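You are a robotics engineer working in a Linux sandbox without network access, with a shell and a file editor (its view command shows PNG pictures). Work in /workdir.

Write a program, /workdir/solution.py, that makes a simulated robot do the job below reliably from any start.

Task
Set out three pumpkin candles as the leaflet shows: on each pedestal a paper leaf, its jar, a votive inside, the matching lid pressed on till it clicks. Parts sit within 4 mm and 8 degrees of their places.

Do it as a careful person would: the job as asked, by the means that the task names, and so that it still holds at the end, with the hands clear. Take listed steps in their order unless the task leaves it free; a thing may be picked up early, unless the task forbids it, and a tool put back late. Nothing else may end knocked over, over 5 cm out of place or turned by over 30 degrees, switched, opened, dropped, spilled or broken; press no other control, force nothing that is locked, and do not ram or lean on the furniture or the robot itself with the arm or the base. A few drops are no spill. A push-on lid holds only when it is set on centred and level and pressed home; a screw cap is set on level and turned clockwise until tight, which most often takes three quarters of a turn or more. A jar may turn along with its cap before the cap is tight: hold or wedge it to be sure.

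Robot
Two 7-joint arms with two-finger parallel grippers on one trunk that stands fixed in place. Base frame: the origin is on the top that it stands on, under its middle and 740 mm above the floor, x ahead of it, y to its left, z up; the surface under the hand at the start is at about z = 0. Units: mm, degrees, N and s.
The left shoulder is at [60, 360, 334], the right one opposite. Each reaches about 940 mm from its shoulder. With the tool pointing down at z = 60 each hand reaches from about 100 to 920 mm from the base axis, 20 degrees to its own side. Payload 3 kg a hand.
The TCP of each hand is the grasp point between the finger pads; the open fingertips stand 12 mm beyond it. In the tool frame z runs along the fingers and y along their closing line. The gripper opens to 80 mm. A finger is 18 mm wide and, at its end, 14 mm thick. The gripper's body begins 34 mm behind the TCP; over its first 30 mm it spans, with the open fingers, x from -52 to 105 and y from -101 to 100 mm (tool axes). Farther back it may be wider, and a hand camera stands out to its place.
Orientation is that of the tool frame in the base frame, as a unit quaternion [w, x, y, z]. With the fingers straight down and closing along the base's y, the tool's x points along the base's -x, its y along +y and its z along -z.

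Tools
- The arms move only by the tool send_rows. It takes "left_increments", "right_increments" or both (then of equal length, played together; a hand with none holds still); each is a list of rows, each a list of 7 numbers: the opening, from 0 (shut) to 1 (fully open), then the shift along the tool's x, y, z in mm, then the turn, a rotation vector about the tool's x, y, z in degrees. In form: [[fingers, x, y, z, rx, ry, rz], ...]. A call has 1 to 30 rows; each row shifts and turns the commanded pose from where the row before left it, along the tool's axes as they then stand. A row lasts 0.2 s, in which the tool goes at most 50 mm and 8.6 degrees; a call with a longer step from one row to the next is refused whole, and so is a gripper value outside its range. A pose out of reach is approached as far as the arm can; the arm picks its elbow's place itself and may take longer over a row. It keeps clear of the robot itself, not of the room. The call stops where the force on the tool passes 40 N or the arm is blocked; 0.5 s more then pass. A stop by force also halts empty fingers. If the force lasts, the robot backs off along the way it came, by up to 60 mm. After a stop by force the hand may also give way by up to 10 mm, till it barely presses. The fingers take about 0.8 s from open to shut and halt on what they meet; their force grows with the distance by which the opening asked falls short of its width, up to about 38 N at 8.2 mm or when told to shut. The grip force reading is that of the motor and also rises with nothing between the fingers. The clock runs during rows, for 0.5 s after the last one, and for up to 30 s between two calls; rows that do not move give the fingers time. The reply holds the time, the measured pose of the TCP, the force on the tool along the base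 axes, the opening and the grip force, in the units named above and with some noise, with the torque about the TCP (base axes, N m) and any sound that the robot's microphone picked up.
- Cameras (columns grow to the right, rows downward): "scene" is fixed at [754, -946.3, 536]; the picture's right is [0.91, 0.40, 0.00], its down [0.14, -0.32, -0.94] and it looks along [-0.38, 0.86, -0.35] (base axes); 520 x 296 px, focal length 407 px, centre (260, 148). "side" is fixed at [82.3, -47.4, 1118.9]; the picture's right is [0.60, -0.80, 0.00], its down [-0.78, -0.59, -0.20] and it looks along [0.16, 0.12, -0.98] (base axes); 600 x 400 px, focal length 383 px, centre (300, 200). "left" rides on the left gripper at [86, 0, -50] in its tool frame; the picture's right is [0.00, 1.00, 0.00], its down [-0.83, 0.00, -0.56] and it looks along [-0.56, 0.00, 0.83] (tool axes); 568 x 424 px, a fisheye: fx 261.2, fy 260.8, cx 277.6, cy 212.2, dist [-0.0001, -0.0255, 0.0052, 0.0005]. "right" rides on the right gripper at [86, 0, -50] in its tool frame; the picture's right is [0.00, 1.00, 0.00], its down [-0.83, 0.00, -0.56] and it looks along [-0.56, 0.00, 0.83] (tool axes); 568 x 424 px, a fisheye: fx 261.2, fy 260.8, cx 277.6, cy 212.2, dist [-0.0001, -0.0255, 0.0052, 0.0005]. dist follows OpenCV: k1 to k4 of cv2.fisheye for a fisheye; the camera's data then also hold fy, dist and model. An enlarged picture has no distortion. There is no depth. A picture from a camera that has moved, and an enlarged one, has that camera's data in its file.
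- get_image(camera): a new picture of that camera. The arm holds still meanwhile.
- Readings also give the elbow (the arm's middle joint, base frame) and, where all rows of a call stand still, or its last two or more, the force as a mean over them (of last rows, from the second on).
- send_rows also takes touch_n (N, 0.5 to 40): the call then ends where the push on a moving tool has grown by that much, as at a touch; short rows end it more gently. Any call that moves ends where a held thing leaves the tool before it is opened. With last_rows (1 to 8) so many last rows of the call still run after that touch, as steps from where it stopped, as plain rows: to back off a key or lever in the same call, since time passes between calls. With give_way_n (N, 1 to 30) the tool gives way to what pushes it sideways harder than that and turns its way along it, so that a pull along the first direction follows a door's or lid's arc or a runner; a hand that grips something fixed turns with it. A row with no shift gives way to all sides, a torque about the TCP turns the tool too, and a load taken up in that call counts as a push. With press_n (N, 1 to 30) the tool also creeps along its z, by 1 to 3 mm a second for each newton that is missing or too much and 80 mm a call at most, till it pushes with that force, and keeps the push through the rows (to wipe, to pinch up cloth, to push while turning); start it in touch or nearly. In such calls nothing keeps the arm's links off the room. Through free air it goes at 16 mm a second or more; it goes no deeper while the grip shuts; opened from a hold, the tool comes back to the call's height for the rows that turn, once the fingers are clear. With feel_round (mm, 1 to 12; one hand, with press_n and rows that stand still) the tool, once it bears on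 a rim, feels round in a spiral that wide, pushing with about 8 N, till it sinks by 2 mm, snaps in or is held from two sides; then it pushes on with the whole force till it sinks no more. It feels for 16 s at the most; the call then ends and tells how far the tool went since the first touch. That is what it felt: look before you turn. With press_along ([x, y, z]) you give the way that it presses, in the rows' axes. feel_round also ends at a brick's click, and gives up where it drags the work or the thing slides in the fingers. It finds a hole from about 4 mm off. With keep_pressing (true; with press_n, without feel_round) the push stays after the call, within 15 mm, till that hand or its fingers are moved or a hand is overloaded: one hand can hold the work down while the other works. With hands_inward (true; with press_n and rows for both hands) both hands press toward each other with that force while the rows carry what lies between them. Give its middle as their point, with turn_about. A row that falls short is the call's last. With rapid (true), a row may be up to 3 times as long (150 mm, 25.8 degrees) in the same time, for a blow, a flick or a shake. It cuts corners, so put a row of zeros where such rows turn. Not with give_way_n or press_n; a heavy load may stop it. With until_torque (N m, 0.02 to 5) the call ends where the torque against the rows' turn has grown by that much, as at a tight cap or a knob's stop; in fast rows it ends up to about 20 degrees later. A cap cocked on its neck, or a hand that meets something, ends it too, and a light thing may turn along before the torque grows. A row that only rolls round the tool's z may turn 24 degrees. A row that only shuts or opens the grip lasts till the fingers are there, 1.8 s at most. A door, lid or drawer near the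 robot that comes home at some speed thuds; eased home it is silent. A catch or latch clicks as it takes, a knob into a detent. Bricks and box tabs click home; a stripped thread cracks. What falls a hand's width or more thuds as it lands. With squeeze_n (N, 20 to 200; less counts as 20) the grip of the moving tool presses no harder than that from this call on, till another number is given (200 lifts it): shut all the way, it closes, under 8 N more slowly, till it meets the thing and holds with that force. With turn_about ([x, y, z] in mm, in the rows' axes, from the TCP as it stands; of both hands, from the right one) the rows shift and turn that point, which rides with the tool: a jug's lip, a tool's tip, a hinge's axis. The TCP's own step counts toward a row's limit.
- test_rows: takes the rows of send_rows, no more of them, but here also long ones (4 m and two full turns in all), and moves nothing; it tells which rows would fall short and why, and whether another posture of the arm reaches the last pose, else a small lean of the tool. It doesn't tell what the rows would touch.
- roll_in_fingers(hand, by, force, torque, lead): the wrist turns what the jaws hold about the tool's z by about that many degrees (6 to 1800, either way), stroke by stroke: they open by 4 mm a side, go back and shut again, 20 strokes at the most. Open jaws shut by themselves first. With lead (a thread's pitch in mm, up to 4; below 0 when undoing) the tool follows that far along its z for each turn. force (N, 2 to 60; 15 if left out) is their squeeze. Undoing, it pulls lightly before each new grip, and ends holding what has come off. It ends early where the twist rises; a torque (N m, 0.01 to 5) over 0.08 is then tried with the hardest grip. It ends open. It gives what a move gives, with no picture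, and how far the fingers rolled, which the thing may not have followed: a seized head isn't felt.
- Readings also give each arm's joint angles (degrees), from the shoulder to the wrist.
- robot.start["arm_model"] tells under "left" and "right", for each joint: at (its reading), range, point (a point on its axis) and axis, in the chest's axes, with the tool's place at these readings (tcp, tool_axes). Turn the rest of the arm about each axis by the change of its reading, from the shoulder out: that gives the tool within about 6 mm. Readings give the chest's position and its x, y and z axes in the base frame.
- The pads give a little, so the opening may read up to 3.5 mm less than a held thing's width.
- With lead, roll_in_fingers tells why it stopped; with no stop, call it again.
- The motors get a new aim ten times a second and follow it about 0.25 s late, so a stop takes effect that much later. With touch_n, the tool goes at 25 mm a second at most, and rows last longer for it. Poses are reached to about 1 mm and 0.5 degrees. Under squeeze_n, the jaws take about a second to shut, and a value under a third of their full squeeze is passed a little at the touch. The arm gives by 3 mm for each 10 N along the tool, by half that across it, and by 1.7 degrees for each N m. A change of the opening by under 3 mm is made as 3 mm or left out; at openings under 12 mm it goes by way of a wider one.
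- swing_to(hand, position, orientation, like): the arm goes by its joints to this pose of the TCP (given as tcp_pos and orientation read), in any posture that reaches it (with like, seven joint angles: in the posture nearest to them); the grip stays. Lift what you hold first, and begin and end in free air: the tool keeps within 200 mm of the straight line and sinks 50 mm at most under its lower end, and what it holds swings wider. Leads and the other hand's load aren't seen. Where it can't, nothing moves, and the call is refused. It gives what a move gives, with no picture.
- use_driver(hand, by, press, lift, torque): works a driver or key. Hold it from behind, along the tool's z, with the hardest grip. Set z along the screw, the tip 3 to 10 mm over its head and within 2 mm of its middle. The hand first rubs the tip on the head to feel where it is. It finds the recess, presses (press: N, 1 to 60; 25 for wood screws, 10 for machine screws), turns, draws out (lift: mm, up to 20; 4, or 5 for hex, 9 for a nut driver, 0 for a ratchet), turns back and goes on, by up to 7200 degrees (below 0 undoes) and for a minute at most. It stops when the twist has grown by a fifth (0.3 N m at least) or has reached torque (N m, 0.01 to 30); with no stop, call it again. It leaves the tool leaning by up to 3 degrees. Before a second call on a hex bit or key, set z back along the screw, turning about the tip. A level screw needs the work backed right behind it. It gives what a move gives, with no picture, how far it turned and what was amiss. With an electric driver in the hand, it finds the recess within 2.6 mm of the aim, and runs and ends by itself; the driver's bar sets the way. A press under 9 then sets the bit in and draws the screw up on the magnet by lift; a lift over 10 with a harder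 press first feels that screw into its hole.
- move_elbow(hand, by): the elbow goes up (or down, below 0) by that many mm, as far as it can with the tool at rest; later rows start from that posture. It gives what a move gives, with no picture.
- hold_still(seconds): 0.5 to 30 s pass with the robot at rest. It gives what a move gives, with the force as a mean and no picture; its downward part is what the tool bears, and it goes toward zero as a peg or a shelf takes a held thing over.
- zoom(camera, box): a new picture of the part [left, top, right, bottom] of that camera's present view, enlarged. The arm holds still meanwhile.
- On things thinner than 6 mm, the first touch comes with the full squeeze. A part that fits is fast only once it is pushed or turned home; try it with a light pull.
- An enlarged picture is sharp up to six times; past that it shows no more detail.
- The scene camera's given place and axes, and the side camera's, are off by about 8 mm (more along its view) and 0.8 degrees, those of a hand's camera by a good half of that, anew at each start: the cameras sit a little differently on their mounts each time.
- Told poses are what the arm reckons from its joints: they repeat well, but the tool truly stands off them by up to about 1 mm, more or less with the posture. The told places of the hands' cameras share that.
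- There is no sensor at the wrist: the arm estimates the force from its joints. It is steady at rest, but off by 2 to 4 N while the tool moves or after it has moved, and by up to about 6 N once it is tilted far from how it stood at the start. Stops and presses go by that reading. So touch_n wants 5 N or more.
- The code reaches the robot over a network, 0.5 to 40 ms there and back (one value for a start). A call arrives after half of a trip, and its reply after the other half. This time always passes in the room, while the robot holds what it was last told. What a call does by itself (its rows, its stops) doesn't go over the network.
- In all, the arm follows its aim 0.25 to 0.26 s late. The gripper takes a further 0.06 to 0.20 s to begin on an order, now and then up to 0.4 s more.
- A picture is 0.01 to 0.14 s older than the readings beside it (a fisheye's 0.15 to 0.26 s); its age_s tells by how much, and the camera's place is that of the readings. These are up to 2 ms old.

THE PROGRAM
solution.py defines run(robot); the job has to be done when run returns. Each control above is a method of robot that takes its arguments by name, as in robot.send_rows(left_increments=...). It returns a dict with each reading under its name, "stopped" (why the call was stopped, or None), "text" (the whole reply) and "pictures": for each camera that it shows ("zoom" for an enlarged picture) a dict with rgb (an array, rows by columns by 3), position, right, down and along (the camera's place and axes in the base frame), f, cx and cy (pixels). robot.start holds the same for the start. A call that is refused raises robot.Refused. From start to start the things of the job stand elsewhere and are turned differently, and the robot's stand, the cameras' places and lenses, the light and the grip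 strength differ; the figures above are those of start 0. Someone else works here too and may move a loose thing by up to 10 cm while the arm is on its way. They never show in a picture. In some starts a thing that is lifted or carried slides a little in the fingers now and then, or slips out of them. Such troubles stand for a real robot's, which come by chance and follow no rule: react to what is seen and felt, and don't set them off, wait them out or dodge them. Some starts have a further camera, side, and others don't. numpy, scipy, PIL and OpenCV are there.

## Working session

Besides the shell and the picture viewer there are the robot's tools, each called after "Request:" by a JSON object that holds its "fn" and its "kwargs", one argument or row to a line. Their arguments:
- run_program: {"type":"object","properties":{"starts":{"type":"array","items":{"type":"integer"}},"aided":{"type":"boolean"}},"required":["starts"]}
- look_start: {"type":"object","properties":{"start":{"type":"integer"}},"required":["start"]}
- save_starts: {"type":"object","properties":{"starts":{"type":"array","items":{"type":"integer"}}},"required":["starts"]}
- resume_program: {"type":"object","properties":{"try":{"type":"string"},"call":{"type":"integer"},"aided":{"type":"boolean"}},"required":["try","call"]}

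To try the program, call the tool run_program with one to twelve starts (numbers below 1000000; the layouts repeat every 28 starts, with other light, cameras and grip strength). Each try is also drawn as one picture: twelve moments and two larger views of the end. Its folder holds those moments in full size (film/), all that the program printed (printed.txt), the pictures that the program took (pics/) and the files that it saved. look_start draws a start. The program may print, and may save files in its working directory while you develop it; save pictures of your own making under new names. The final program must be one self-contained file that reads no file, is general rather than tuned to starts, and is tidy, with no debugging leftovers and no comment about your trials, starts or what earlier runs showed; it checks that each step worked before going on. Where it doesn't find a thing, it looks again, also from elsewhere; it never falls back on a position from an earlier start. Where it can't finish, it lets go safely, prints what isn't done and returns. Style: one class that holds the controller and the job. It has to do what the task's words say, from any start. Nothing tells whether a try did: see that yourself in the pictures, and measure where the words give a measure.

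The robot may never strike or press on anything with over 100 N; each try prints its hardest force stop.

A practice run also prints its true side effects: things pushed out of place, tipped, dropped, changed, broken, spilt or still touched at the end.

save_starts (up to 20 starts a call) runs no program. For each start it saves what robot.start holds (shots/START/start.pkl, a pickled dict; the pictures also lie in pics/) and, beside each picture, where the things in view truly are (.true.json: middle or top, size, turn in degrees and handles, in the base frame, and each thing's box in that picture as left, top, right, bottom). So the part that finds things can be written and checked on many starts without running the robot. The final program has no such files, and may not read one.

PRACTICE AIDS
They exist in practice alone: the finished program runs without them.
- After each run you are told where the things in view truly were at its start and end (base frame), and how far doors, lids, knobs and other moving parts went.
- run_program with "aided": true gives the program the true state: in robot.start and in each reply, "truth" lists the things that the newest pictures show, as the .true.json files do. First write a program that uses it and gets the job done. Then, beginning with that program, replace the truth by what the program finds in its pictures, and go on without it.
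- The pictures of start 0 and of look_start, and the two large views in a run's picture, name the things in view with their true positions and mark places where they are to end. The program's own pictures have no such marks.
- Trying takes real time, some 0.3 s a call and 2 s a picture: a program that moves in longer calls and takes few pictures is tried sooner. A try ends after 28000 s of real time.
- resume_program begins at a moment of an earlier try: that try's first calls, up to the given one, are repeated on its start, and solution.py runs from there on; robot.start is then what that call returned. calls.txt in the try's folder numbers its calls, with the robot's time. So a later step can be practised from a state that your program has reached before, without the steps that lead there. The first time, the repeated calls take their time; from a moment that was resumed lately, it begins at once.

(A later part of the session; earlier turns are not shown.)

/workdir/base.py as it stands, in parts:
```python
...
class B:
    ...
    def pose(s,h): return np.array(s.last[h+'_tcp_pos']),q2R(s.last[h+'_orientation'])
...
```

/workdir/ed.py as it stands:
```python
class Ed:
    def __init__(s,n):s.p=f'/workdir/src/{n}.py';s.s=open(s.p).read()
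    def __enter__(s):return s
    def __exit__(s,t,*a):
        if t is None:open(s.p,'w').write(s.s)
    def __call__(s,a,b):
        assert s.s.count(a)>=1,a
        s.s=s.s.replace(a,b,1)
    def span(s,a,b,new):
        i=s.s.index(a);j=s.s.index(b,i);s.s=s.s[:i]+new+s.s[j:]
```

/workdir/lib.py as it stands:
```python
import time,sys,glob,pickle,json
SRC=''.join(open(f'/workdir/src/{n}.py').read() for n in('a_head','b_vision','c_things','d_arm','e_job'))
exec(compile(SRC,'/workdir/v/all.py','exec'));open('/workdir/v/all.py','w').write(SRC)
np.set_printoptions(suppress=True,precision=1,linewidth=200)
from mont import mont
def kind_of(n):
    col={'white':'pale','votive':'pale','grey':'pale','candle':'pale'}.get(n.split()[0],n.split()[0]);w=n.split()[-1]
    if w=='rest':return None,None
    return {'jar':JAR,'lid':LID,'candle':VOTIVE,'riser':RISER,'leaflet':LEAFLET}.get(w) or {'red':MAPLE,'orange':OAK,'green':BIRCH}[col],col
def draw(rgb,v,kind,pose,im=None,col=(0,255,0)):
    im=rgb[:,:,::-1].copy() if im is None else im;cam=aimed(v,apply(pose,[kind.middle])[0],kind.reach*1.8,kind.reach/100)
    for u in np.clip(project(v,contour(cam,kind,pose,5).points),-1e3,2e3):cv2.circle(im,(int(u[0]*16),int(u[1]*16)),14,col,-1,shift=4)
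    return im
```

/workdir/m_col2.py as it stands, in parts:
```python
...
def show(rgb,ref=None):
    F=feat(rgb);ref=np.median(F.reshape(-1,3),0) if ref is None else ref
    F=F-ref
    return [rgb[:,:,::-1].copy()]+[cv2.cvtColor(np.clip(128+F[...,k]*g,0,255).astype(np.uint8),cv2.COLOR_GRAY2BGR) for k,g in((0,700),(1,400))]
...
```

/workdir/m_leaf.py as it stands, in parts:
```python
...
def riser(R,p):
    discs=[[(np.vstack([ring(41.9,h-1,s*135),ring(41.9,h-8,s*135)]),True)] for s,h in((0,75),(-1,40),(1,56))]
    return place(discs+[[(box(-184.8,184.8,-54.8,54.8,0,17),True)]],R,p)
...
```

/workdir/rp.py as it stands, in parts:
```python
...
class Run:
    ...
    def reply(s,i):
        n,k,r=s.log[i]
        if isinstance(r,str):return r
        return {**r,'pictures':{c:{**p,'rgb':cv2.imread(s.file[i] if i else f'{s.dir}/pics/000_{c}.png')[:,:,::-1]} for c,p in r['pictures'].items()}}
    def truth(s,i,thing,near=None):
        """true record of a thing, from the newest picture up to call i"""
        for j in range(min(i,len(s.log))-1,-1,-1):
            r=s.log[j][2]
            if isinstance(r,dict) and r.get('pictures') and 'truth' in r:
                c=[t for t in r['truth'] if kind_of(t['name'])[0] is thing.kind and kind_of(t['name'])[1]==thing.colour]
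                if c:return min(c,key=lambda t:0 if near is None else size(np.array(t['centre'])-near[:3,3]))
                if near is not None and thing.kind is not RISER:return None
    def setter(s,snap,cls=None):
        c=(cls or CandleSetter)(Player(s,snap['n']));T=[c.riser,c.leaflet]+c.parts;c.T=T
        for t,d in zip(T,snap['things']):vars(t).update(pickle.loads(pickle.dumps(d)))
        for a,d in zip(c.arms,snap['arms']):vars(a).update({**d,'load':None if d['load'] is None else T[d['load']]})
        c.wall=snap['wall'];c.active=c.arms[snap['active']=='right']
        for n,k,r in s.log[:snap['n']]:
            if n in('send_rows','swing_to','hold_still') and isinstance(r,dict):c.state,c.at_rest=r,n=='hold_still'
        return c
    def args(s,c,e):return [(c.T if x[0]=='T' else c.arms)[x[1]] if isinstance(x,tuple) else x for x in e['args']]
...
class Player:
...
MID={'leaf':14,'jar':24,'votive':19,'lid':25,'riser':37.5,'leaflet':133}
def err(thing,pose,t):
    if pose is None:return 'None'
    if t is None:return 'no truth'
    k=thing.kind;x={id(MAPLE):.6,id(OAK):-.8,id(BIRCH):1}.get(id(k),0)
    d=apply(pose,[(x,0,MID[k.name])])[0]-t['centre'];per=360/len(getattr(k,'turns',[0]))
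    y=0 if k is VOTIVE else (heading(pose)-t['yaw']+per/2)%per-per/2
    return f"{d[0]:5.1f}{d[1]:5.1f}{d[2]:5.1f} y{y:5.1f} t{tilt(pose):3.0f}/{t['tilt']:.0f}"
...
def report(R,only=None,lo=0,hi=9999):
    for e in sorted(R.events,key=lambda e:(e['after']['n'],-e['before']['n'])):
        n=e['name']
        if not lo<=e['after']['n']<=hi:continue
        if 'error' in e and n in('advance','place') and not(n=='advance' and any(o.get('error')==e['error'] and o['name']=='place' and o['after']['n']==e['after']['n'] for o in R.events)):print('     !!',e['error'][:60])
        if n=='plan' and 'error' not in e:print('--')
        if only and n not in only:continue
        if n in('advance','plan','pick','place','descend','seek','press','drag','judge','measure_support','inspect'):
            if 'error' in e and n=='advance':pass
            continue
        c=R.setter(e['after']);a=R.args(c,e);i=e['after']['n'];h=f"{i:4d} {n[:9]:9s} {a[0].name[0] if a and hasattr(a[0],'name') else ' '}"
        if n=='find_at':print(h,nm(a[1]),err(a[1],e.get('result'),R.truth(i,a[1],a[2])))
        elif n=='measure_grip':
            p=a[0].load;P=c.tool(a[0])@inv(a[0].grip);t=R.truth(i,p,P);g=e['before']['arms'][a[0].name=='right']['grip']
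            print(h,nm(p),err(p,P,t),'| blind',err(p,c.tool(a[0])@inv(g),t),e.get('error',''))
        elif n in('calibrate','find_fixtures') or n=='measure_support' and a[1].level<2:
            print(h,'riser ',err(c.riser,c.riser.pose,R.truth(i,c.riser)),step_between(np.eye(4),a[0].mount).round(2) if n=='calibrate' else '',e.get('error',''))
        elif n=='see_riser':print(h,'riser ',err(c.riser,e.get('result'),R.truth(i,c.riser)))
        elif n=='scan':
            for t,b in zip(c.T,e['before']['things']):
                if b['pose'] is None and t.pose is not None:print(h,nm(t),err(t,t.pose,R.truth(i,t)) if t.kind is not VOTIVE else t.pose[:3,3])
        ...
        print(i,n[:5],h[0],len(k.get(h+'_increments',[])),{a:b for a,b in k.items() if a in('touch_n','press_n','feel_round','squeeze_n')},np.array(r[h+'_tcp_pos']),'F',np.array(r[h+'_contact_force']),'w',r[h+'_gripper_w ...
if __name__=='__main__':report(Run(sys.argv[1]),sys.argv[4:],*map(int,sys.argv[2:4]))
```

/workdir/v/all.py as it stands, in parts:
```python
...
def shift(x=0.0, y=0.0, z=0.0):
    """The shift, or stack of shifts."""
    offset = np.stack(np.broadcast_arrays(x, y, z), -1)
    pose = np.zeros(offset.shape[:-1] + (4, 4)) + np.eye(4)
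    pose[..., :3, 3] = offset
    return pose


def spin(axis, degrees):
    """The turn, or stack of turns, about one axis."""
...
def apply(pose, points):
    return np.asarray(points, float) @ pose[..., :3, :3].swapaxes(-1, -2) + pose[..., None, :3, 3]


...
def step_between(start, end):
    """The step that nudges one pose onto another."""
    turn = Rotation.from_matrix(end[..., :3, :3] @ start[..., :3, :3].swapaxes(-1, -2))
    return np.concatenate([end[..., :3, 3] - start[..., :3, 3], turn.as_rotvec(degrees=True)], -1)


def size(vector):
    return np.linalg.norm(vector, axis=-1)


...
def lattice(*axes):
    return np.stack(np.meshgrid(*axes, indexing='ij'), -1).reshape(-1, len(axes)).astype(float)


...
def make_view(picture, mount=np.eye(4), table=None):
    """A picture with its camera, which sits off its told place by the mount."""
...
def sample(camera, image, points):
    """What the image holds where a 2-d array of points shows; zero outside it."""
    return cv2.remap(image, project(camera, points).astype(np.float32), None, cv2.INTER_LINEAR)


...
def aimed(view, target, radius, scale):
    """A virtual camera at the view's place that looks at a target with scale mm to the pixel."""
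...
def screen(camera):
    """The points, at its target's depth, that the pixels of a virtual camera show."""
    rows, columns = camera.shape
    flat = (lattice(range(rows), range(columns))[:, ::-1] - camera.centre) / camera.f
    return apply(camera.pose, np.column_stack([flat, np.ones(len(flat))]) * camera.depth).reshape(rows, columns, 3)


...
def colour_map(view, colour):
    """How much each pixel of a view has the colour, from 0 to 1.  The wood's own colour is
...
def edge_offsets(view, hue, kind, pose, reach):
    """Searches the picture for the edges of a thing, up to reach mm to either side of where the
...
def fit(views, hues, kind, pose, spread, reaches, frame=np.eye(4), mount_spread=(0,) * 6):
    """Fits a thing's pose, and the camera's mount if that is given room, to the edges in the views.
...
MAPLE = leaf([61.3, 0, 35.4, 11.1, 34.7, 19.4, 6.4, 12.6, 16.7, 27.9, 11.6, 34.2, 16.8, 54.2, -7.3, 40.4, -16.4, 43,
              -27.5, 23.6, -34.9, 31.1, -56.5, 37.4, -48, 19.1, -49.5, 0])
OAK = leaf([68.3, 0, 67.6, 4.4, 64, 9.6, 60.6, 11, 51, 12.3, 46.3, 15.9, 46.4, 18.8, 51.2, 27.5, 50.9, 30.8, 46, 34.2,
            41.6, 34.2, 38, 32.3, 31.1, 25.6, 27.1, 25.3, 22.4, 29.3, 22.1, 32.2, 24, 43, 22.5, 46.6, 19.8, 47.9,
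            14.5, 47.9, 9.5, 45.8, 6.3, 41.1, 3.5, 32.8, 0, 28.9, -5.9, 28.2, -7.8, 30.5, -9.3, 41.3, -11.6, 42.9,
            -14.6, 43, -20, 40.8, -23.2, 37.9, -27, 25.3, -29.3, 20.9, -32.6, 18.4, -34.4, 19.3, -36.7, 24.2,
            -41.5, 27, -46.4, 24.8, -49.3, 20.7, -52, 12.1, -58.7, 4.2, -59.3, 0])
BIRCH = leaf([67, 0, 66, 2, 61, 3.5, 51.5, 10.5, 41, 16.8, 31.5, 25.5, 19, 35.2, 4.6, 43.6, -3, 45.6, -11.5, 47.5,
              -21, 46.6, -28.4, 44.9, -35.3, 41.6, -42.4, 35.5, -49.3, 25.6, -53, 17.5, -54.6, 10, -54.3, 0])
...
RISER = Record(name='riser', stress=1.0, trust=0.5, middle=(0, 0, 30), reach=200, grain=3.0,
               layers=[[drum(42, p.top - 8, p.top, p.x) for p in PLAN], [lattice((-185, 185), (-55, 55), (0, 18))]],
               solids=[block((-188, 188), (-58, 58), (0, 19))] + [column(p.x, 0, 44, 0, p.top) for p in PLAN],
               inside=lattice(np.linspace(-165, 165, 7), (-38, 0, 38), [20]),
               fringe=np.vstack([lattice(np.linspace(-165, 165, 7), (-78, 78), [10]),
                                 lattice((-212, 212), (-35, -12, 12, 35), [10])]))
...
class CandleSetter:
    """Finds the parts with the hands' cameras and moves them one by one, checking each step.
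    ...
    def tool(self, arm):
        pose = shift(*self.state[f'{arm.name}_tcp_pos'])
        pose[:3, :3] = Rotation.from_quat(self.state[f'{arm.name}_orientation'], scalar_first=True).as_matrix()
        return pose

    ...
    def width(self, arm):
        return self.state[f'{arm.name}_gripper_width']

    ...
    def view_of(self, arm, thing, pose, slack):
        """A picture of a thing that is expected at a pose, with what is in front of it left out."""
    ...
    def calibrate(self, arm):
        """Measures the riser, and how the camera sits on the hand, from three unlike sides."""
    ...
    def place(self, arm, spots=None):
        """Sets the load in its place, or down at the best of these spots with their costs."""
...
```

View /workdir/start0/pics/000_side.png

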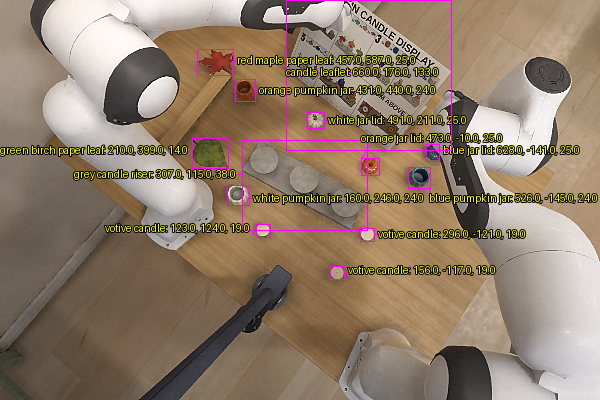

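```bash
cd /workdir; python t_pl.py 014_start106 014_start99 014_start108 014_start85 2>&1 | cut -c1-200; cat t_bias.py
```

```text
06   71 l redlea lean  0 yaw  180 grip[  0.1  0.5  0.9 y -0.2 t  0/0] tool [0.2 0.8 1.4] true-goal  -0.3  1.1  0.0 y -0.4  (neg) seen [2.1 0.8 0.4] 
06   96 l grelea lean 15 yaw -179 grip[ -0.3 -0.2  0.3 y -0.4 t  0/1] tool [ 0.6 -0.2  1.1] true-goal  -0.6  0.5  0.0 y -0.4  (neg) seen [-0.1  0.2 -0. ] 
06  170 r oralea lean  0 yaw  180 grip[ -1.5  0.1  0.8 y -1.1 t  0/0] tool [ 0.5 -0.2  1.2] true-goal  -1.4 -0.0  0.0 y -0.4  (neg) seen [1.7 1.1 0.5] 
06  194 r paljar lean  0 yaw   36 grip[  0.5 -0.5  0.1 y -0.7 t  0/0] tool [0.4 0.5 0.1] true-goal   0.2 -0.8  0.0 y -0.4  (neg) seen [ 0.5  1.6 -0.4] 
06  229 r orajar lean 33 yaw  126 grip[  1.8 -0.0  0.2 y -3.4 t  0/0] tool [ 0.4 -0.2  0.5] true-goal   0.8  0.2  0.0 y -3.4  (neg) seen [-2.7  1.   4.2] the oran
06  254 r orajar lean  0 yaw   18 grip[ -0.0  0.6  0.1 y  0.6 t  0/0] tool [-0.1 -0.1 -0.2] true-goal   0.8  0.2  0.0 y  0.6  (neg) seen [-2.1  0.5 -1.2] 
06  299 r blujar lean  1 yaw  126 grip[  2.1 -2.2  2.1 y -1.4 t  1/0] tool [-0.2 -0.2  2.3] true-goal   2.5 -1.8  0.0 y -1.4  (neg) seen [-1.9  1.8 -1.3] the blue
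06  324 r blujar lean  9 yaw  128 grip[  1.3 -1.7  2.7 y -3.8 t  9/0] tool [0.  0.3 4. ] true-goal   4.5 -3.8  0.0 y -4.4  (neg) seen [-4.1  3.4  2.2] the blue
06  349 r blujar lean 10 yaw  128 grip[  1.4 -1.3  2.8 y -3.6 t 10/0] tool [0.3 0.3 4.3] true-goal   6.5 -4.8  0.0 y -3.4  (neg) seen [-6.   4.8  2.3] the blue
06  374 r blujar lean  9 yaw  128 grip[  1.5 -1.6  2.7 y -2.6 t  9/0] tool [-0.7  0.   4. ] true-goal   5.5 -3.8  0.0 y -3.4  (neg) seen [-5.1  3.4  1.2] the blue
06  399 r blujar lean  9 yaw  128 grip[  1.9 -1.9  1.8 y -3.8 t  9/0] tool [-0.3  0.2  3. ] true-goal   2.5 -2.8  0.0 y -3.4  (neg) seen [-2.4  2.1  4.6] 
06  425 r palvot lean 15 yaw  144 grip[  0.9  0.1  0.2 y  0.0 t  0/0] tool [0.3 0.2 0.1] true-goal  -0.6  0.4  0.0 y  0.0  (neg) seen None 
06  450 r palvot lean 17 yaw    1 grip[ -0.7  0.6  1.1 y  0.0 t  2/0] tool [ 0.  -0.4  0. ] true-goal   0.5  2.3  0.0 y  0.0  (neg) seen None 
06  476 l palvot lean  0 yaw -108 grip[ -0.1  0.9  0.1 y  0.0 t  0/0] tool [-0.1 -0.3 -0.1] true-goal   0.1  1.3  0.0 y  0.0  (neg) seen None 
06  506 r pallid lean  8 yaw -179 grip[ -0.4 -2.8  1.8 y -2.6 t  8/0] tool [0.5 3.9 3.5] true-goal  -0.6 -3.5 -1.0 y -2.4  (neg) seen [ 2.1  4.6 -0. ] it did n
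06  531 r pallid lean  0 yaw -180 grip[  0.6  0.6 -1.3 y -2.5 t  0/0] tool [ 0.7  1.2 -1.2] true-goal  -0.1  0.1  0.0 y -2.4  (neg) seen [0.6 1.1 2.8] 
06  556 r oralid lean 15 yaw -180 grip[  0.6 -0.3 -0.1 y -1.2 t  0/0] tool [ 0.5  0.7 -0. ] true-goal   0.6 -1.4  0.0 y -1.4  (neg) seen [-1.8  2.2  2.1] 
06  581 r blulid lean 15 yaw -180 grip[  0.9 -1.4 -0.4 y -0.5 t  0/0] tool [ 0.8  0.2 -0.2] true-goal  -0.0 -1.1  0.0 y -0.4  (neg) seen [ 0.1  1.3 -1.4] 
99   75 l redlea lean 15 yaw -179 grip[ -0.2  0.5  1.5 y  0.6 t  0/0] tool [0.2 0.3 1.3] true-goal  -0.2  0.8  0.0 y  0.3  (neg) seen [-0.5 -1.2 -0.2] 
99  140 r grelea lean 24 yaw  180 grip[ -0.7 -0.2 -0.7 y  0.3 t  0/0] tool [-0.5  0.2  1.3] true-goal   0.1 -0.6  0.0 y  0.3  (neg) seen [-0.5  1.4  0.4] 
99  197 r oralea lean 15 yaw -180 grip[  1.9  1.6  0.9 y  0.7 t  1/0] tool [0.1 0.2 0.9] true-goal   1.4  1.7  0.0 y  0.3  (neg) seen [-1.4 -0.9 -0.2] 
99  240 l paljar lean 45 yaw  -90 grip[ -0.3 -0.9  0.1 y -0.8 t  0/0] tool [-0.4 -0.2 -0.2] true-goal   0.4 -0.9  0.0 y -0.7  (neg) seen [-0.   0.8  1.1] 
99  268 r orajar lean 15 yaw   55 grip[  1.8 -1.1  1.6 y  2.6 t  1/0] tool [-0.3  0.4  1.4] true-goal   2.6 -0.9  0.0 y  3.3  (neg) seen [-2.6  2.1 -3.7] the oran
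99  299 r orajar lean 25 yaw   69 grip[ -0.9 -0.8 -4.4 y  1.7 t 11/0] tool [-0.4  0.5 -1.3] true-goal   2.6 -1.9  0.0 y  2.3  (neg) seen [-2.3  2.8 -1.5] the oran
99  330 r orajar lean 15 yaw   73 grip[  2.8 -0.7  1.2 y -0.3 t  1/0] tool [ 0.3 -0.1  1.2] true-goal   2.6  0.1  0.0 y  0.3  (neg) seen [-2.5  0.9 -0.1] 
99  358 l blujar lean 30 yaw  -54 grip[  1.2 -1.9 -0.0 y  0.4 t  0/0] tool [-0.3 -0.3 -0.1] true-goal   1.5 -1.4  0.0 y  0.3  (neg) seen [-1.   0.2 -1.6] 
99  385 r palvot lean 15 yaw   18 grip[  0.4  0.9 -0.5 y  0.0 t  0/0] tool [ 0.   0.2 -0.1] true-goal  -1.4  2.2  0.0 y  0.0  (neg) seen None 
99  412 r palvot lean 15 yaw -126 grip[  1.6 -0.0 -0.4 y  0.0 t  0/0] tool [0.3 0.1 0.2] true-goal   1.1 -1.0  0.0 y  0.0  (neg) seen None 
99  442 r palvot lean  0 yaw  126 grip[  0.4  0.5  0.3 y  0.0 t  0/0] tool [0.1 0.  0.2] true-goal   0.1  0.6  0.0 y  0.0  (neg) seen None 
99  467 r pallid lean  0 yaw   -0 grip[  0.4 -0.1  0.1 y  0.1 t  0/0] tool [ 0.2  0.6 -0.2] true-goal  -0.3 -0.2  0.0 y  0.3  (neg) seen [-0.4  0.6 -0.4] 
99  493 r oralid lean 15 yaw   18 grip[  0.8 -2.7 -1.0 y-10.6 t  0/3] tool [ 2.6  1.5 -0.9] true-goal  -1.5 -4.3  0.0 y-11.7  (neg) seen [2.  4.4 9.8] 
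99  522 r blulid lean  0 yaw -180 grip[  0.4  0.3 -0.5 y -1.6 t  0/0] tool [-0.1  0.7 -0.2] true-goal  -0.0  0.0  0.0 y -0.7  (neg) seen [-0.6  0.8 -0.1] 
08   73 l redlea lean 15 yaw -180 grip[  0.6 -0.0  0.3 y  0.0 t  0/0] tool [-0.1 -0.4  0.9] true-goal   0.8 -0.7 -0.0 y  0.2  (neg) seen [-0.  -0.6 -0.1] 
08   99 l grelea lean 16 yaw -180 grip[ -0.8 -0.2  0.9 y -0.1 t  1/0] tool [-0.2 -0.3  0.9] true-goal   0.3 -1.0 -0.0 y  0.2  (neg) seen [ 1.  -1.3  0. ] 
08  126 l oralea lean 15 yaw    1 grip[ -0.1 -0.8  0.7 y -0.3 t  0/0] tool [0.2 0.1 1.4] true-goal  -0.9 -0.8 -0.0 y  0.2  (neg) seen [ 0.5 -0.8  0.2] 
08  154 r paljar lean 24 yaw  108 grip[  2.2 -0.5 -0.4 y  3.2 t  0/0] tool [-0.2  0.1  0.1] true-goal   2.3 -0.7 -0.0 y  3.2  (neg) seen [-1.9 -1.5 -3.9] the whit
08  179 r paljar lean  0 yaw   72 grip[  0.7 -1.0  0.0 y -1.0 t  0/0] tool [ 0.   0.6 -0.2] true-goal   1.3 -1.7 -0.0 y -0.8  (neg) seen [-0.6 -0.1  0.1] 
08  208 l orajar lean  0 yaw  -54 grip[  0.3 -0.8 -0.3 y -1.7 t  0/0] tool [-0.1 -0.1  0.2] true-goal  -0.2 -0.6 -0.0 y -1.8  (neg) seen [ 0.4 -1.6  1.4] 
08  234 l blujar lean 15 yaw  -54 grip[  0.9 -0.4 -0.0 y -0.9 t  0/0] tool [ 0.4 -0.2  0.1] true-goal   0.0 -0.6 -0.0 y -0.8  (neg) seen [ 0.2 -1.3 -1.4] 
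08  262 r palvot lean  0 yaw   72 grip[ -0.2  0.2 -0.2 y  0.0 t  0/0] tool [-0.1  0.   0.4] true-goal  -0.3  0.6 -0.0 y  0.0  (neg) seen None 
08  286 r palvot lean 15 yaw -144 grip[ -0.4  0.2 -0.4 y  0.0 t  0/0] tool [-0.3 -0.2 -0.2] true-goal   0.1  0.3 -0.0 y  0.0  (neg) seen None 
08  314 l palvot lean 15 yaw  -72 grip[  0.5 -1.1 -0.7 y  0.0 t  0/0] tool [-0.1  0.1  0.4] true-goal   0.3 -1.3 -0.0 y  0.0  (neg) seen None 
08  355 r oralid lean  0 yaw -180 grip[  0.2 -1.2 -0.3 y -1.9 t  0/0] tool [ 0.6  0.5 -0.1] true-goal  -1.0 -1.3 -0.0 y -1.8  (neg) seen [0.8 0.  0.9] 
08  380 r blulid lean 15 yaw  -18 grip[ -0.3  1.6 -1.8 y  3.1 t  0/5] tool [ 0.6  1.9 -0.8] true-goal  -3.9  2.5 -0.0 y  4.2  (neg) seen [ 3.8 -4.3 -2.8] 
85   72 l redlea lean  0 yaw  180 grip[  0.6  1.7  2.0 y -1.1 t  0/1] tool [-0.4  0.4  1.4] true-goal   0.4  0.8 -0.0 y -1.3  (neg) seen [ 0.2 -0.6  1. ] 
85   97 l grelea lean 18 yaw  180 grip[  0.5  0.5  2.4 y -0.4 t  3/4] tool [0.5 0.5 1.7] true-goal   0.3  0.3 -0.0 y -0.3  (neg) seen [-1.4 -1.1  0. ] 
85  177 l oralea lean  0 yaw -180 grip[ -0.2  0.4  1.8 y -0.3 t  0/0] tool [-0.1  0.2  1.7] true-goal  -0.6 -0.3 -0.0 y -0.3  (neg) seen [ 0.2 -0.3 -0.2] 
85  203 r paljar lean  0 yaw   18 grip[  0.6  0.1 -0.1 y -2.4 t  0/0] tool [0.2 0.4 0.4] true-goal  -0.1 -0.1 -0.0 y -2.3  (neg) seen [-0.4 -0.1  0. ] 
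85  231 l orajar lean 15 yaw  -36 grip[  0.1  0.1 -0.0 y -1.3 t  0/0] tool [ 0.2 -0.5 -0. ] true-goal  -0.3  0.9 -0.0 y -1.3  (neg) seen [-0.3 -0.8 -0.7] 
85  259 r blujar lean 24 yaw   90 grip[  0.0  0.3 -0.6 y -0.4 t  0/0] tool [-0.1 -0.3 -0.2] true-goal   0.3 -0.1 -0.0 y -0.3  (neg) seen [-1.6 -0.8 -1.1] 
85  287 r palvot lean  3 yaw   72 grip[ -2.4 -0.1  0.2 y  0.0 t  4/0] tool [-0.3 -0.7 -0.2] true-goal  -0.9 -2.0 -0.0 y  0.0  (neg) seen None 
85  312 r palvot lean 15 yaw   36 grip[ -0.5 -0.3  0.5 y  0.0 t  0/0] tool [ 0.6 -0.  -0. ] true-goal  -0.6  0.3 -0.0 y  0.0  (neg) seen None 
85  338 l palvot lean 15 yaw  -54 grip[  0.9 -0.1 -0.3 y  0.0 t  0/0] tool [ 0.  -0.5 -0.1] true-goal   0.8 -0.1 -0.0 y  0.0  (neg) seen None 
85  367 r pallid lean  0 yaw -180 grip[  0.1 -0.4 -0.2 y -1.2 t  0/0] tool [0.7 0.9 0.3] true-goal  -0.9 -1.3 -0.0 y -0.3  (neg) seen [0.9 1.5 3.5] 
85  394 r oralid lean 15 yaw -180 grip[ -0.5 -0.3 -0.0 y -0.6 t  0/1] tool [ 0.7  0.8 -0.1] true-goal  -0.6 -0.1 -0.0 y -0.3  (neg) seen [-1.2  0.1 -1.1] 
85  421 l blulid lean  0 yaw   -0 grip[  0.1  0.1 -0.8 y -2.5 t  0/1] tool [ 0.5 -0.2 -0.3] true-goal  -0.8  0.1 -0.0 y -1.3  (neg) seen [-0.7 -1.2  1.5] 
from rp import *
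import collections
for d in sorted(glob.glob(f'runs/{sys.argv[1]}*')):
    R=Run(d);by=collections.defaultdict(list);M={}
    for e in R.events:
        if e['name']!='find_at' or e.get('result') is None:continue
        c=R.setter(e['after']);arm,p,pose=R.args(c,e)[:3];t=R.truth(e['after']['n'],p,e['result'])
        if t is None or p.kind.name=='leaf' or tilt(e['result'])>10:continue
        T=c.tool(arm);dist=size((T@arm.eye)[:3,3]-e['result'][:3,3])
        if dist>215:continue
        dd=apply(e['result'],[(0,0,MID[p.kind.name])])[0]-t['centre']
        y=unit(T[:3,1]*[1,1,0]);x=np.cross(y,[0,0,-1])
        by[arm.name[0],p.kind.name].append((dd@x,dd@y));M[arm.name[0]]=step_between(np.eye(4),arm.mount)
    for a in 'lr':
        if a in M:print(d[-3:],a,M[a],' '.join(f"{k[1]}{len(v)} {np.median(v,0)}±{np.std(v,0).max():.1f}" for k,v in sorted(by.items()) if k[0]==a))
```

```bash
cd /workdir; cat mont.py; cat > t_show.py <<'EOF'
"""montage of find_at / measure_grip pictures with the fitted model"""
from rp import *
def tiles(name,kindname,which=('find_at','measure_grip'),lo=0,hi=9999,overlay=True,side=480):
    R=Run(name);out=[]
    for e in R.events:
        if e['name'] not in which or not lo<=e['after']['n']<=hi:continue
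        c=R.setter(e['after']);a=R.args(c,e);arm=a[0];i=e['after']['n']-1
        p=a[1] if e['name']=='find_at' else arm.load
        if p is None or p.kind.name!=kindname:continue
        P=e.get('result') if e['name']=='find_at' else c.tool(arm)@inv(arm.grip)
        if P is None:P=a[2]
        pic=next(iter(R.reply(i)['pictures'].values()));v=make_view(pic,arm.mount)
        cam=aimed(v,apply(P,[p.kind.middle])[0],p.kind.reach*1.25,p.kind.reach*2.5/side)
        im=sample(v,np.ascontiguousarray(pic['rgb']),screen(cam))
        im=draw(im,cam,p.kind,P) if overlay else im[:,:,::-1].copy()
        cv2.putText(im,f"{i} {e['name'][:4]} {err(p,P,R.truth(i+1,p,P))}",(3,14),0,.45,(255,255,255),1)
        out.append(cv2.resize(im,(side,side)))
    return out
def save(out,fn,cols=3):
    out=out+[out[0]*0]*(-len(out)%cols)
    cv2.imwrite(fn,np.vstack([np.hstack(out[i:i+cols]) for i in range(0,len(out),cols)]))
if __name__=='__main__':
    a=sys.argv;save(tiles(a[1],a[2],lo=int(a[3]),hi=int(a[4]),overlay=len(a)<6)[:9],'v/show.png')
EOF
python t_show.py 014_start106 jar 270 335
```

```text
import sys,cv2,numpy as np
def mont(files,out,cols,scale=1.0):
    ims=[cv2.imread(f) if isinstance(f,str) else f for f in files]
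    ims=[i for i in ims if i is not None]
    ims=[cv2.resize(i,None,fx=scale,fy=scale,interpolation=cv2.INTER_CUBIC if scale>1 else cv2.INTER_AREA) for i in ims]
    H=max(i.shape[0] for i in ims);W=max(i.shape[1] for i in ims)
    rows=(len(ims)+cols-1)//cols
    M=np.zeros((rows*H,cols*W,3),np.uint8)
    for k,i in enumerate(ims):
        r,c=divmod(k,cols);M[r*H:r*H+i.shape[0],c*W:c*W+i.shape[1]]=i
    cv2.imwrite(out,M)
if __name__=='__main__':
    mont(sys.argv[4:],sys.argv[1],int(sys.argv[2]),float(sys.argv[3]))
```

View /workdir/v/show.png

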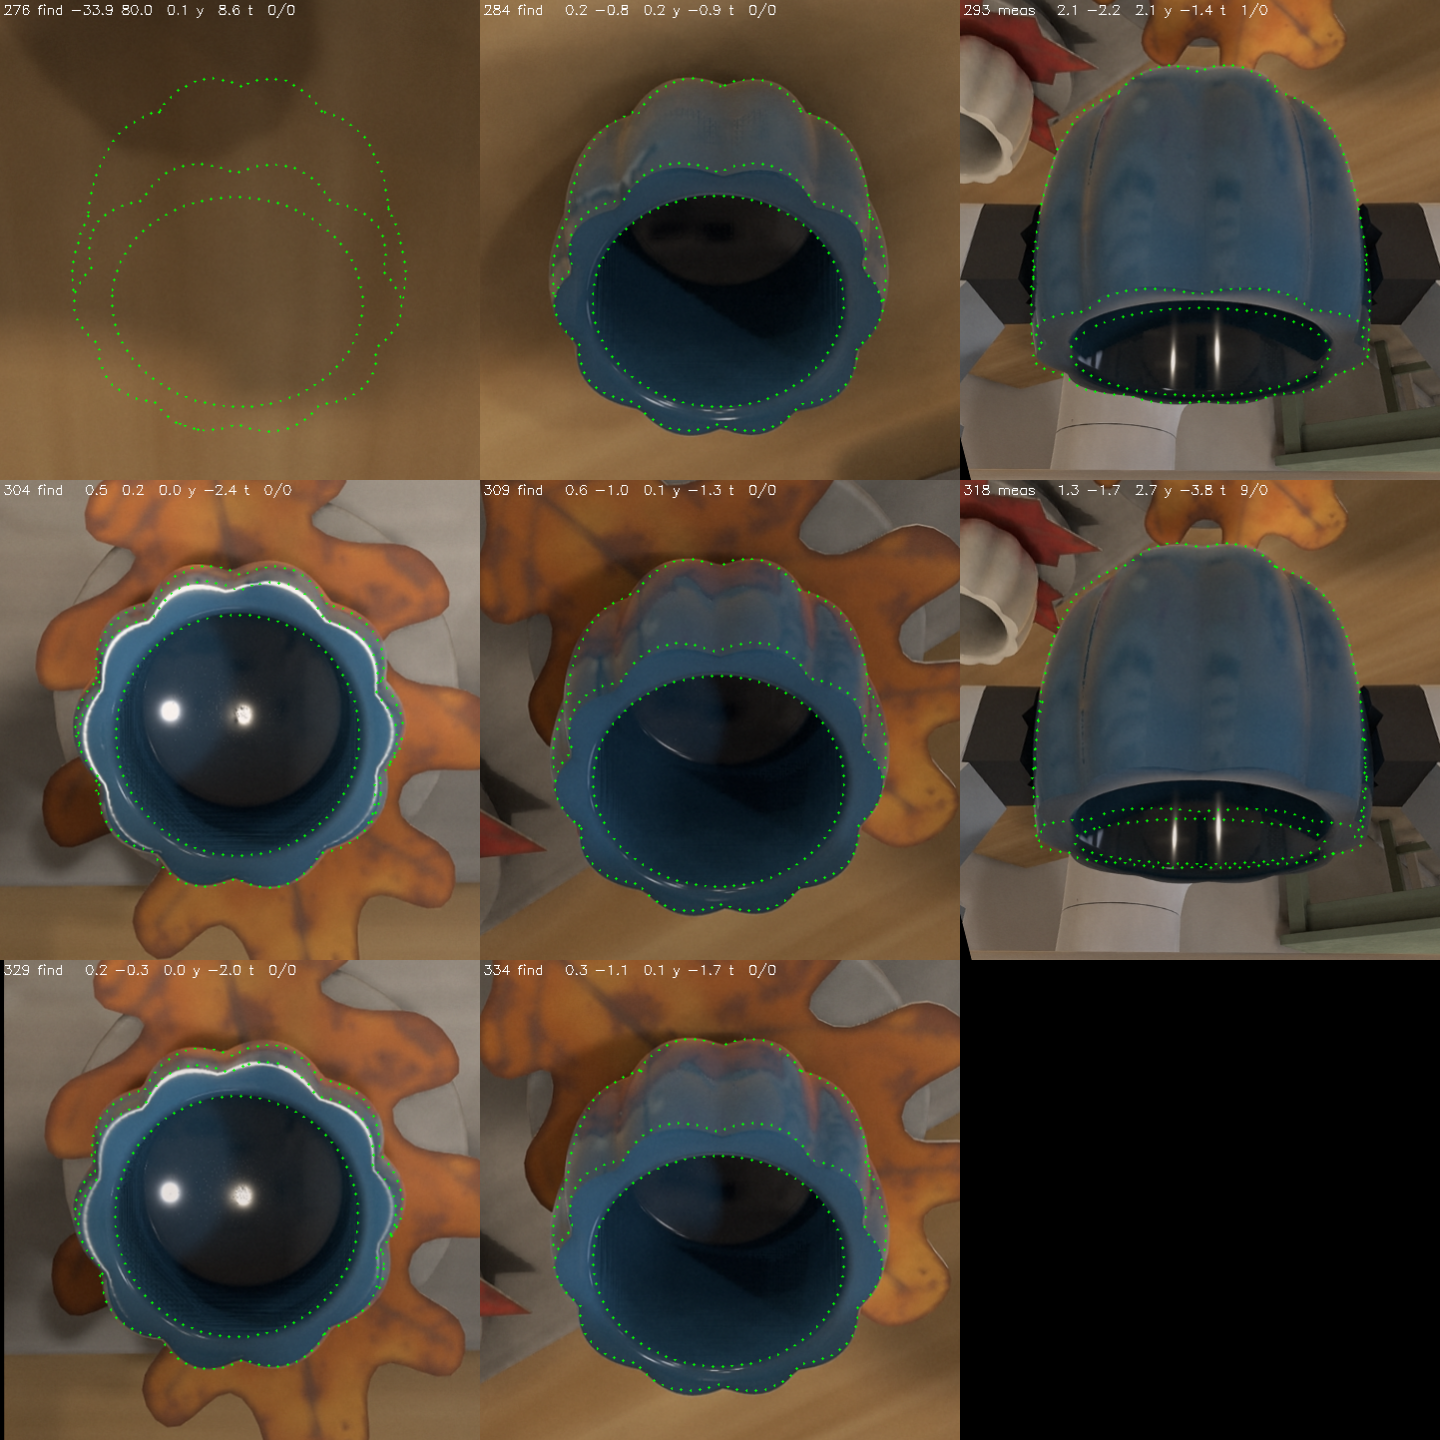

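```bash
cd /workdir; cat > /tmp/a.py <<'EOF'
import sys;sys.path.insert(0,'/workdir')
from rp import *
R=Run('014_start106');n=0
for i in sorted(R.file):
    nme,k,r=R.log[i];p=next(iter(r['pictures'].values()))
    st=[x[2] for x in R.log[:i] if x[0]=='hold_still'][-1]
    c=CandleSetter(Player(R));c.state=st;arm=c.arms[k['camera']=='right']
    v=make_view(R.reply(i)['pictures'][next(iter(r['pictures']))])
    np.set_printoptions(precision=2)
    if i<110:print(i,nme,k['camera'],step_between(arm.eye,inv(c.tool(arm))@v.told),round(p['f']),round(p['cx']),round(p['cy']),v.shape)
print(arm.eye)
EOF
python /tmp/a.py
```

```text
6 get_image left [-0.31 -0.23 -0.02 -0.05 -0.06 -0.08] 261 278 212 (424, 568)
10 get_image right [-0.05 -0.22  0.05 -0.05 -0.09 -0.07] 261 278 212 (424, 568)
13 get_image right [-0.52 -0.35 -0.37 -0.03 -0.07 -0.08] 261 278 212 (424, 568)
16 get_image right [-0.83 -1.68 -0.24  0.13 -0.08 -0.07] 261 278 212 (424, 568)
20 get_image right [-0.02 -1.09  0.04  0.08  0.05 -0.08] 261 278 212 (424, 568)
24 get_image right [-0.06  0.06 -0.17 -0.05 -0.01 -0.02] 261 278 212 (424, 568)
25 zoom right [-0.06  0.06 -0.17 -0.05 -0.01 -0.02] 638 -283 815 (568, 568)
26 zoom right [-0.06  0.06 -0.17 -0.05 -0.02 -0.02] 1522 280 430 (568, 568)
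27 zoom right [-0.06  0.06 -0.17 -0.05 -0.02 -0.02] 1303 -253 217 (568, 568)
28 zoom right [-0.06  0.06 -0.17 -0.05 -0.02 -0.02] 897 -292 782 (568, 568)
29 zoom right [-0.06  0.06 -0.17 -0.06 -0.02 -0.02] 1491 23 352 (568, 568)
30 zoom right [-0.06  0.06 -0.17 -0.05 -0.02 -0.02] 1081 -409 299 (568, 568)
31 zoom right [-0.06  0.06 -0.17 -0.05 -0.02 -0.02] 1428 528 599 (568, 568)
32 zoom right [-0.06  0.06 -0.17 -0.05 -0.02 -0.02] 1054 -41 888 (568, 568)
36 get_image left [0.34 0.33 0.49 0.03 0.03 0.02] 261 278 212 (424, 568)
39 get_image left [ 0.65 -1.36  0.06  0.16 -0.05 -0.01] 261 278 212 (424, 568)
43 get_image left [-0.61 -0.58 -0.21  0.08 -0.13 -0.08] 261 278 212 (424, 568)
47 get_image left [-0.68 -0.01 -0.41 -0.05  0.08 -0.01] 261 278 212 (424, 568)
48 zoom left [-0.68 -0.01 -0.41 -0.05  0.08 -0.01] 1385 -127 108 (568, 568)
49 zoom left [-0.68 -0.01 -0.41 -0.04  0.08 -0.01] 1387 -67 599 (568, 568)
50 zoom left [-0.59 -0.01 -0.37 -0.04  0.08 -0.02] 1002 -111 877 (568, 568)
51 zoom left [-0.59 -0.01 -0.37 -0.04  0.07 -0.01] 914 436 994 (568, 568)
56 zoom left [-0.29  0.34 -0.4   0.06  0.04  0.06] 325 260 446 (568, 568)
65 get_image left [-0.19  0.21  0.03 -0.05  0.01  0.09] 261 278 212 (424, 568)
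66 get_image left [-0.19  0.21  0.03 -0.05  0.01  0.09] 261 278 212 (424, 568)
75 get_image left [ 0.16  0.09  0.09  0.06  0.09 -0.  ] 261 278 212 (424, 568)
76 zoom left [0.16 0.09 0.09 0.06 0.08 0.  ] 668 291 290 (568, 568)
80 zoom left [-0.79 -0.89 -0.07  0.11 -0.11 -0.07] 368 289 476 (568, 568)
90 get_image left [-0.57 -0.12  0.07  0.07 -0.13 -0.07] 261 278 212 (424, 568)
91 get_image left [-0.57 -0.12  0.07  0.08 -0.13 -0.07] 261 278 212 (424, 568)
100 get_image left [ 0.04 -0.08 -0.56 -0.1  -0.02 -0.  ] 261 278 212 (424, 568)
101 zoom left [ 0.04 -0.08 -0.56 -0.1  -0.02 -0.01] 667 287 291 (568, 568)
109 zoom left [-0.49  0.36 -0.25 -0.08 -0.02  0.06] 428 354 409 (568, 568)
[[ -0.    -0.83  -0.56  86.6 ]
 [  1.    -0.     0.     0.93]
 [ -0.    -0.56   0.83 -49.9 ]
 [  0.     0.     0.     1.  ]]
```

```bash
cd /workdir; cp -r src src_014; python - <<'EOF'
from ed import Ed
with Ed('b_vision') as r:
    r('''def fit(views, hues, kind, pose, spread, reaches, frame=np.eye(4), mount_spread=(0,) * 6):
    """Fits a thing's pose, and the camera's mount if that is given room, to the edges in the views.
    spread tells how far the pose may stray along and about the axes of frame.  Also tells which
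    share of the edges was shown, the quality (the share of those that agree) and the evidence
    (the length of edge that agrees beyond chance)."""''','''def fit(views, hues, kind, pose, spread, reaches, frame=np.eye(4), mount_spread=(0,) * 6, anchors=()):
    """Fits a thing's pose to the edges in the views; spread tells how far it may stray along and
    about the axes of frame.  The camera's mount is fitted too if it is given room, also to the
    anchors: (view, hue, kind, pose) of what has a known place.  Tells which share of the edges was
    shown, the quality (the share of those that agree) and the evidence (the length of edge that
    agrees beyond chance)."""''')
    r.span('        for view, hue in zip(views, hues):\n            if any(mount','            found.append(np.column_stack([edges.offsets','''        for view, hue, seen, where in [*((view, hue, kind, pose) for view, hue in zip(views, hues)), *anchors]:
            if any(mount_spread):
                view = Record(**{**vars(view), 'pose': view.told @ mount})
            edges = edge_offsets(view, hue, seen, where, reach)
            lever = np.radians(np.cross(edges.points - pose[:3, 3], edges.normals))
            swing = np.radians(np.cross(edges.points - view.pose[:3, 3], edges.normals))
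            own, eye = axes * (seen is kind), view.pose[:3, :3]
            slopes.append(np.hstack([edges.normals @ own, lever @ own, -edges.normals @ eye, -swing @ eye]))
''')
with Ed('d_arm') as r:
    r('''def joint_frames(arm''','''def pads(opening):
    """The finger pads, as a kind of thing in the tool's frame."""
    pad = lattice((-9.15, 9.15), (opening / 2, opening / 2 + 9.4), (-5.5, 9.1))
    return Record(layers=[[pad, pad * [1, -1, 1]]], stress=1.0, trust=0.0, middle=(0, 0, 0), reach=opening / 2 + 14)


def joint_frames(arm''')
with Ed('e_job') as r:
    r("        view = make_view(picture, arm.mount, arm.table)","        view = make_view({**picture, 'position': (tool @ arm.eye)[:3, 3]}, arm.mount, arm.table)")
    r('''        """Measures the riser, and how the camera sits on the hand, from three unlike sides."""''','''        """Measures the riser, and how the camera sits on the hand, from three unlike sides.  The
        finger pads in the same pictures tie the camera to the tool."""''')
    r('''            raise RuntimeError('the riser was not seen clearly')
''','''            raise RuntimeError('the riser was not seen clearly')
        anchors = []
        for view, hue, tool in zip(views, hues, stood):
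            view.pose = view.told @ found.mount
            anchors.append((Record(**{**vars(view), 'open': np.ones_like(hue)}), hue, pads(self.width(arm)), tool))
        found = fit(views, hues, RISER, found.pose, (3, 3, 0.3, 0, 0, 1), (3, 2, 2, 1.5, 1.5),
                    mount_spread=(2, 2, 2, 0.3, 0.3, 0.3), anchors=anchors)
''')
    r("views.append(self.view_of(arm, self.riser, self.riser.pose, 100))","views.append(self.view_of(arm, self.riser, self.riser.pose, 300))")
EOF
cat > t_cal.py <<'EOF'
"""redo calibration offline; store mounts"""
from rp import *
class Q(CandleSetter):
    def go_and_see(s,arms,*a):
        s.at_rest=False;return arms[0]
def recal(R):
    M={};ri=None
    for e in R.events:
        if e['name']!='calibrate' or 'error' in e:continue
        c=R.setter(e['before'],Q);arm=R.args(c,e)[0];c.calibrate(arm);M[arm.name]=arm.mount;ri=c.riser.pose
        old=e['after']['arms'][arm.name=='right']['mount']
        np.set_printoptions(precision=2)
        print(R.dir[5:],arm.name[0],step_between(old,arm.mount),err(c.riser,ri,R.truth(e['after']['n'],c.riser)),'| old',err(c.riser,e['after']['things'][0]['pose'],R.truth(e['after']['n'],c.riser)))
    return M,ri
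if __name__=='__main__':
    D={}
    for d in sorted(glob.glob('runs/01[34]*')):D[d]=recal(Run(d))
    pickle.dump(D,open('mounts.pkl','wb'))
EOF
python t_cal.py
```

```text
013_start60 r [-1.16  0.35  0.45 -0.01  0.06  0.01]  -0.3 -0.7 -0.6 y  0.3 t  0/0 | old  -0.7 -0.1 -0.5 y  0.3 t  0/0
013_start60 l [-0.7   0.    0.37  0.02  0.07 -0.07]  -0.2  0.8 -0.5 y  0.5 t  0/0 | old  -0.1  1.2 -0.5 y  0.4 t  0/0
013_start66 r [ 1.13 -0.19 -0.   -0.08 -0.01 -0.  ]   0.3 -1.0 -0.5 y  0.3 t  0/0 | old   0.2 -2.1 -0.5 y  0.3 t  0/0
013_start66 l [ 0.1  -0.74  0.53 -0.2   0.05  0.04]  -0.7 -0.0 -0.6 y  0.1 t  0/0 | old  -1.6 -0.5 -0.5 y  0.0 t  0/0
013_start75 r [ 0.06  0.21  0.57 -0.12 -0.05 -0.07]   0.1 -0.3 -0.6 y  0.1 t  0/0 | old  -0.8 -0.7 -0.6 y  0.1 t  0/0
013_start75 l [-0.41  0.23  0.58 -0.03 -0.06 -0.09]  -1.2  0.1 -0.5 y  0.4 t  0/0 | old  -1.4  0.9 -0.5 y  0.3 t  0/0
013_start79 r [-0.1   0.91  0.09  0.03  0.05 -0.04]  -0.5 -0.5 -0.5 y  0.4 t  0/0 | old  -1.4 -0.9 -0.5 y  0.4 t  0/0
013_start79 l [-0.09  0.15  0.34 -0.07 -0.03 -0.09]  -0.5  0.0 -0.6 y  0.1 t  0/0 | old  -1.2  0.6 -0.6 y  0.0 t  0/0
014_start103 r [ 1.39 -0.02  0.16 -0.02 -0.09  0.05]  -0.0  0.0 -0.6 y  0.2 t  0/0 | old  -0.1 -0.8 -0.6 y  0.2 t  0/0
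014_start103 l [ 0.68 -0.29  0.67 -0.05 -0.08 -0.04]  -1.5  0.3 -0.6 y  0.2 t  0/0 | old  -1.6  0.1 -0.6 y  0.1 t  0/0
014_start106 r [-1.03  0.88  0.06  0.07  0.01 -0.15]   0.7 -0.2 -0.4 y  0.0 t  0/0 | old   0.3  0.4 -0.5 y -0.1 t  0/0
014_start106 l [ 0.05  0.44  0.17  0.09 -0.12  0.09]  -0.0  0.4 -0.5 y -0.5 t  0/0 | old   0.5  1.2 -0.5 y -0.4 t  0/0
014_start108 r [-0.13 -0.57 -0.34 -0.04  0.15 -0.03]  -0.5  0.1 -0.6 y  0.2 t  0/0 | old   0.6 -0.6 -0.5 y  0.1 t  0/0
014_start108 l [ 1.   -0.49  0.42 -0.08 -0.   -0.06]   0.2 -0.7 -0.5 y  0.3 t  0/0 | old   0.0 -1.6 -0.5 y  0.2 t  0/0
014_start85 r [ 0.2   0.43  0.27 -0.08 -0.02 -0.12]  -0.0  0.2 -0.5 y -0.1 t  0/0 | old  -0.7 -0.1 -0.5 y -0.2 t  0/0
014_start85 l [ 0.18 -0.    0.38 -0.03 -0.16  0.06]  -0.3 -0.6 -0.6 y -0.3 t  0/0 | old  -0.7 -0.1 -0.5 y -0.3 t  0/0
014_start88 r [ 1.44  0.81 -0.08  0.1  -0.08  0.02]   0.7 -0.1 -0.5 y  0.3 t  0/0 | old   0.3 -0.9 -0.6 y  0.3 t  0/0
014_start88 l [-0.25 -0.26  0.1  -0.08  0.16 -0.13]   0.1  1.3 -0.6 y  0.5 t  0/0 | old  -0.5  0.4 -0.5 y  0.4 t  0/0
014_start89 r [ 0.01  1.33  0.43  0.14  0.02 -0.01]  -1.2 -0.9 -0.4 y  0.8 t  0/0 | old  -1.7 -1.0 -0.5 y  0.8 t  0/0
014_start89 l [-0.3   0.62  0.57  0.09 -0.04 -0.  ]  -1.0 -0.1 -0.5 y  0.5 t  0/0 | old  -1.1  0.3 -0.5 y  0.5 t  0/0
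014_start93 r [-0.35  0.07 -0.31 -0.01 -0.07 -0.01]  -0.4 -0.2 -0.6 y -0.3 t  0/0 | old  -0.0  0.7 -0.6 y -0.3 t  0/0
014_start93 l [ 0.47 -1.22 -0.64 -0.08 -0.01  0.08]  -0.9 -0.5 -0.5 y -0.1 t  0/0 | old  -0.2 -0.0 -0.6 y -0.1 t  0/0
014_start99 r [-1.13  1.39  0.26  0.26  0.03  0.1 ]   0.2  0.1 -0.5 y  0.4 t  0/0 | old   0.4  1.3 -0.5 y  0.5 t  0/0
014_start99 l [-1.55  0.07  0.02  0.11  0.18  0.08]  -1.5  0.9 -0.5 y  0.2 t  0/0 | old  -0.5  0.6 -0.5 y  0.3 t  0/0
```

```bash
cd /workdir; cat > m_collect.py <<'EOF'
"""collect views of jars / lids / votives with true poses"""
from rp import *
D=pickle.load(open('mounts.pkl','rb'));out=[]
def true_pose(kind,t):
    x={id(MAPLE):.6,id(OAK):-.8,id(BIRCH):1}.get(id(kind),0)
    return shift(*t['centre'])@spin(Z,t['yaw'])@shift(-x,0,-MID[kind.name])
for d,(M,ri) in D.items():
    R=Run(d)
    for e in R.events:
        if e['name'] not in('find_at','measure_grip'):continue
        c=R.setter(e['before']);a=R.args(c,e);arm=a[0];arm.mount=M[arm.name]
        held=e['name']=='measure_grip';p=arm.load if held else a[1]
        P=c.tool(arm)@inv(arm.grip) if held else a[2]
        v=c.view_of(arm,p,P,8);t=R.truth(c.robot.n,p,P)
        if t is None or t['tilt']>1:continue
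        G=true_pose(p.kind,t)
        if size(G[:3,3]-P[:3,3])>15:continue
        if not held and e.get('result') is None:continue
        hue=colour_map(v,p.colour);v.rgb=c.robot.last['rgb']
        v.pixels=None;v.open=v.open.astype(np.uint8)
        T=c.tool(arm);out.append(dict(run=d[5:],n=c.robot.n,arm=arm.name,held=held,kind=p.kind.name,index=[o is p for o in c.T].index(True),colour=p.colour,view=vars(v),truth=G,expected=P,tool=T,dist=size(v.pose[:3,3]-G[:3,3]),
             lift=G[2,3]))
pickle.dump(out,open('views.pkl','wb'))
import collections;print(collections.Counter((o['kind'],o['held']) for o in out))
EOF
time python m_collect.py; ls -la views.pkl; free -g
```

```text
Counter({('jar', False): 169, ('leaf', False): 148, ('lid', False): 86, ('votive', False): 67, ('leaf', True): 52, ('jar', True): 50, ('votive', True): 33, ('lid', True): 29})
-rw-r--r-- 1 agent agent 804195993 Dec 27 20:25 views.pkl
               total        used        free      shared  buff/cache   available
Mem:               3           0           2           0           1           3
Swap:              0           0           0
real	0m56.240s
user	0m53.050s
sys	0m3.350s
```

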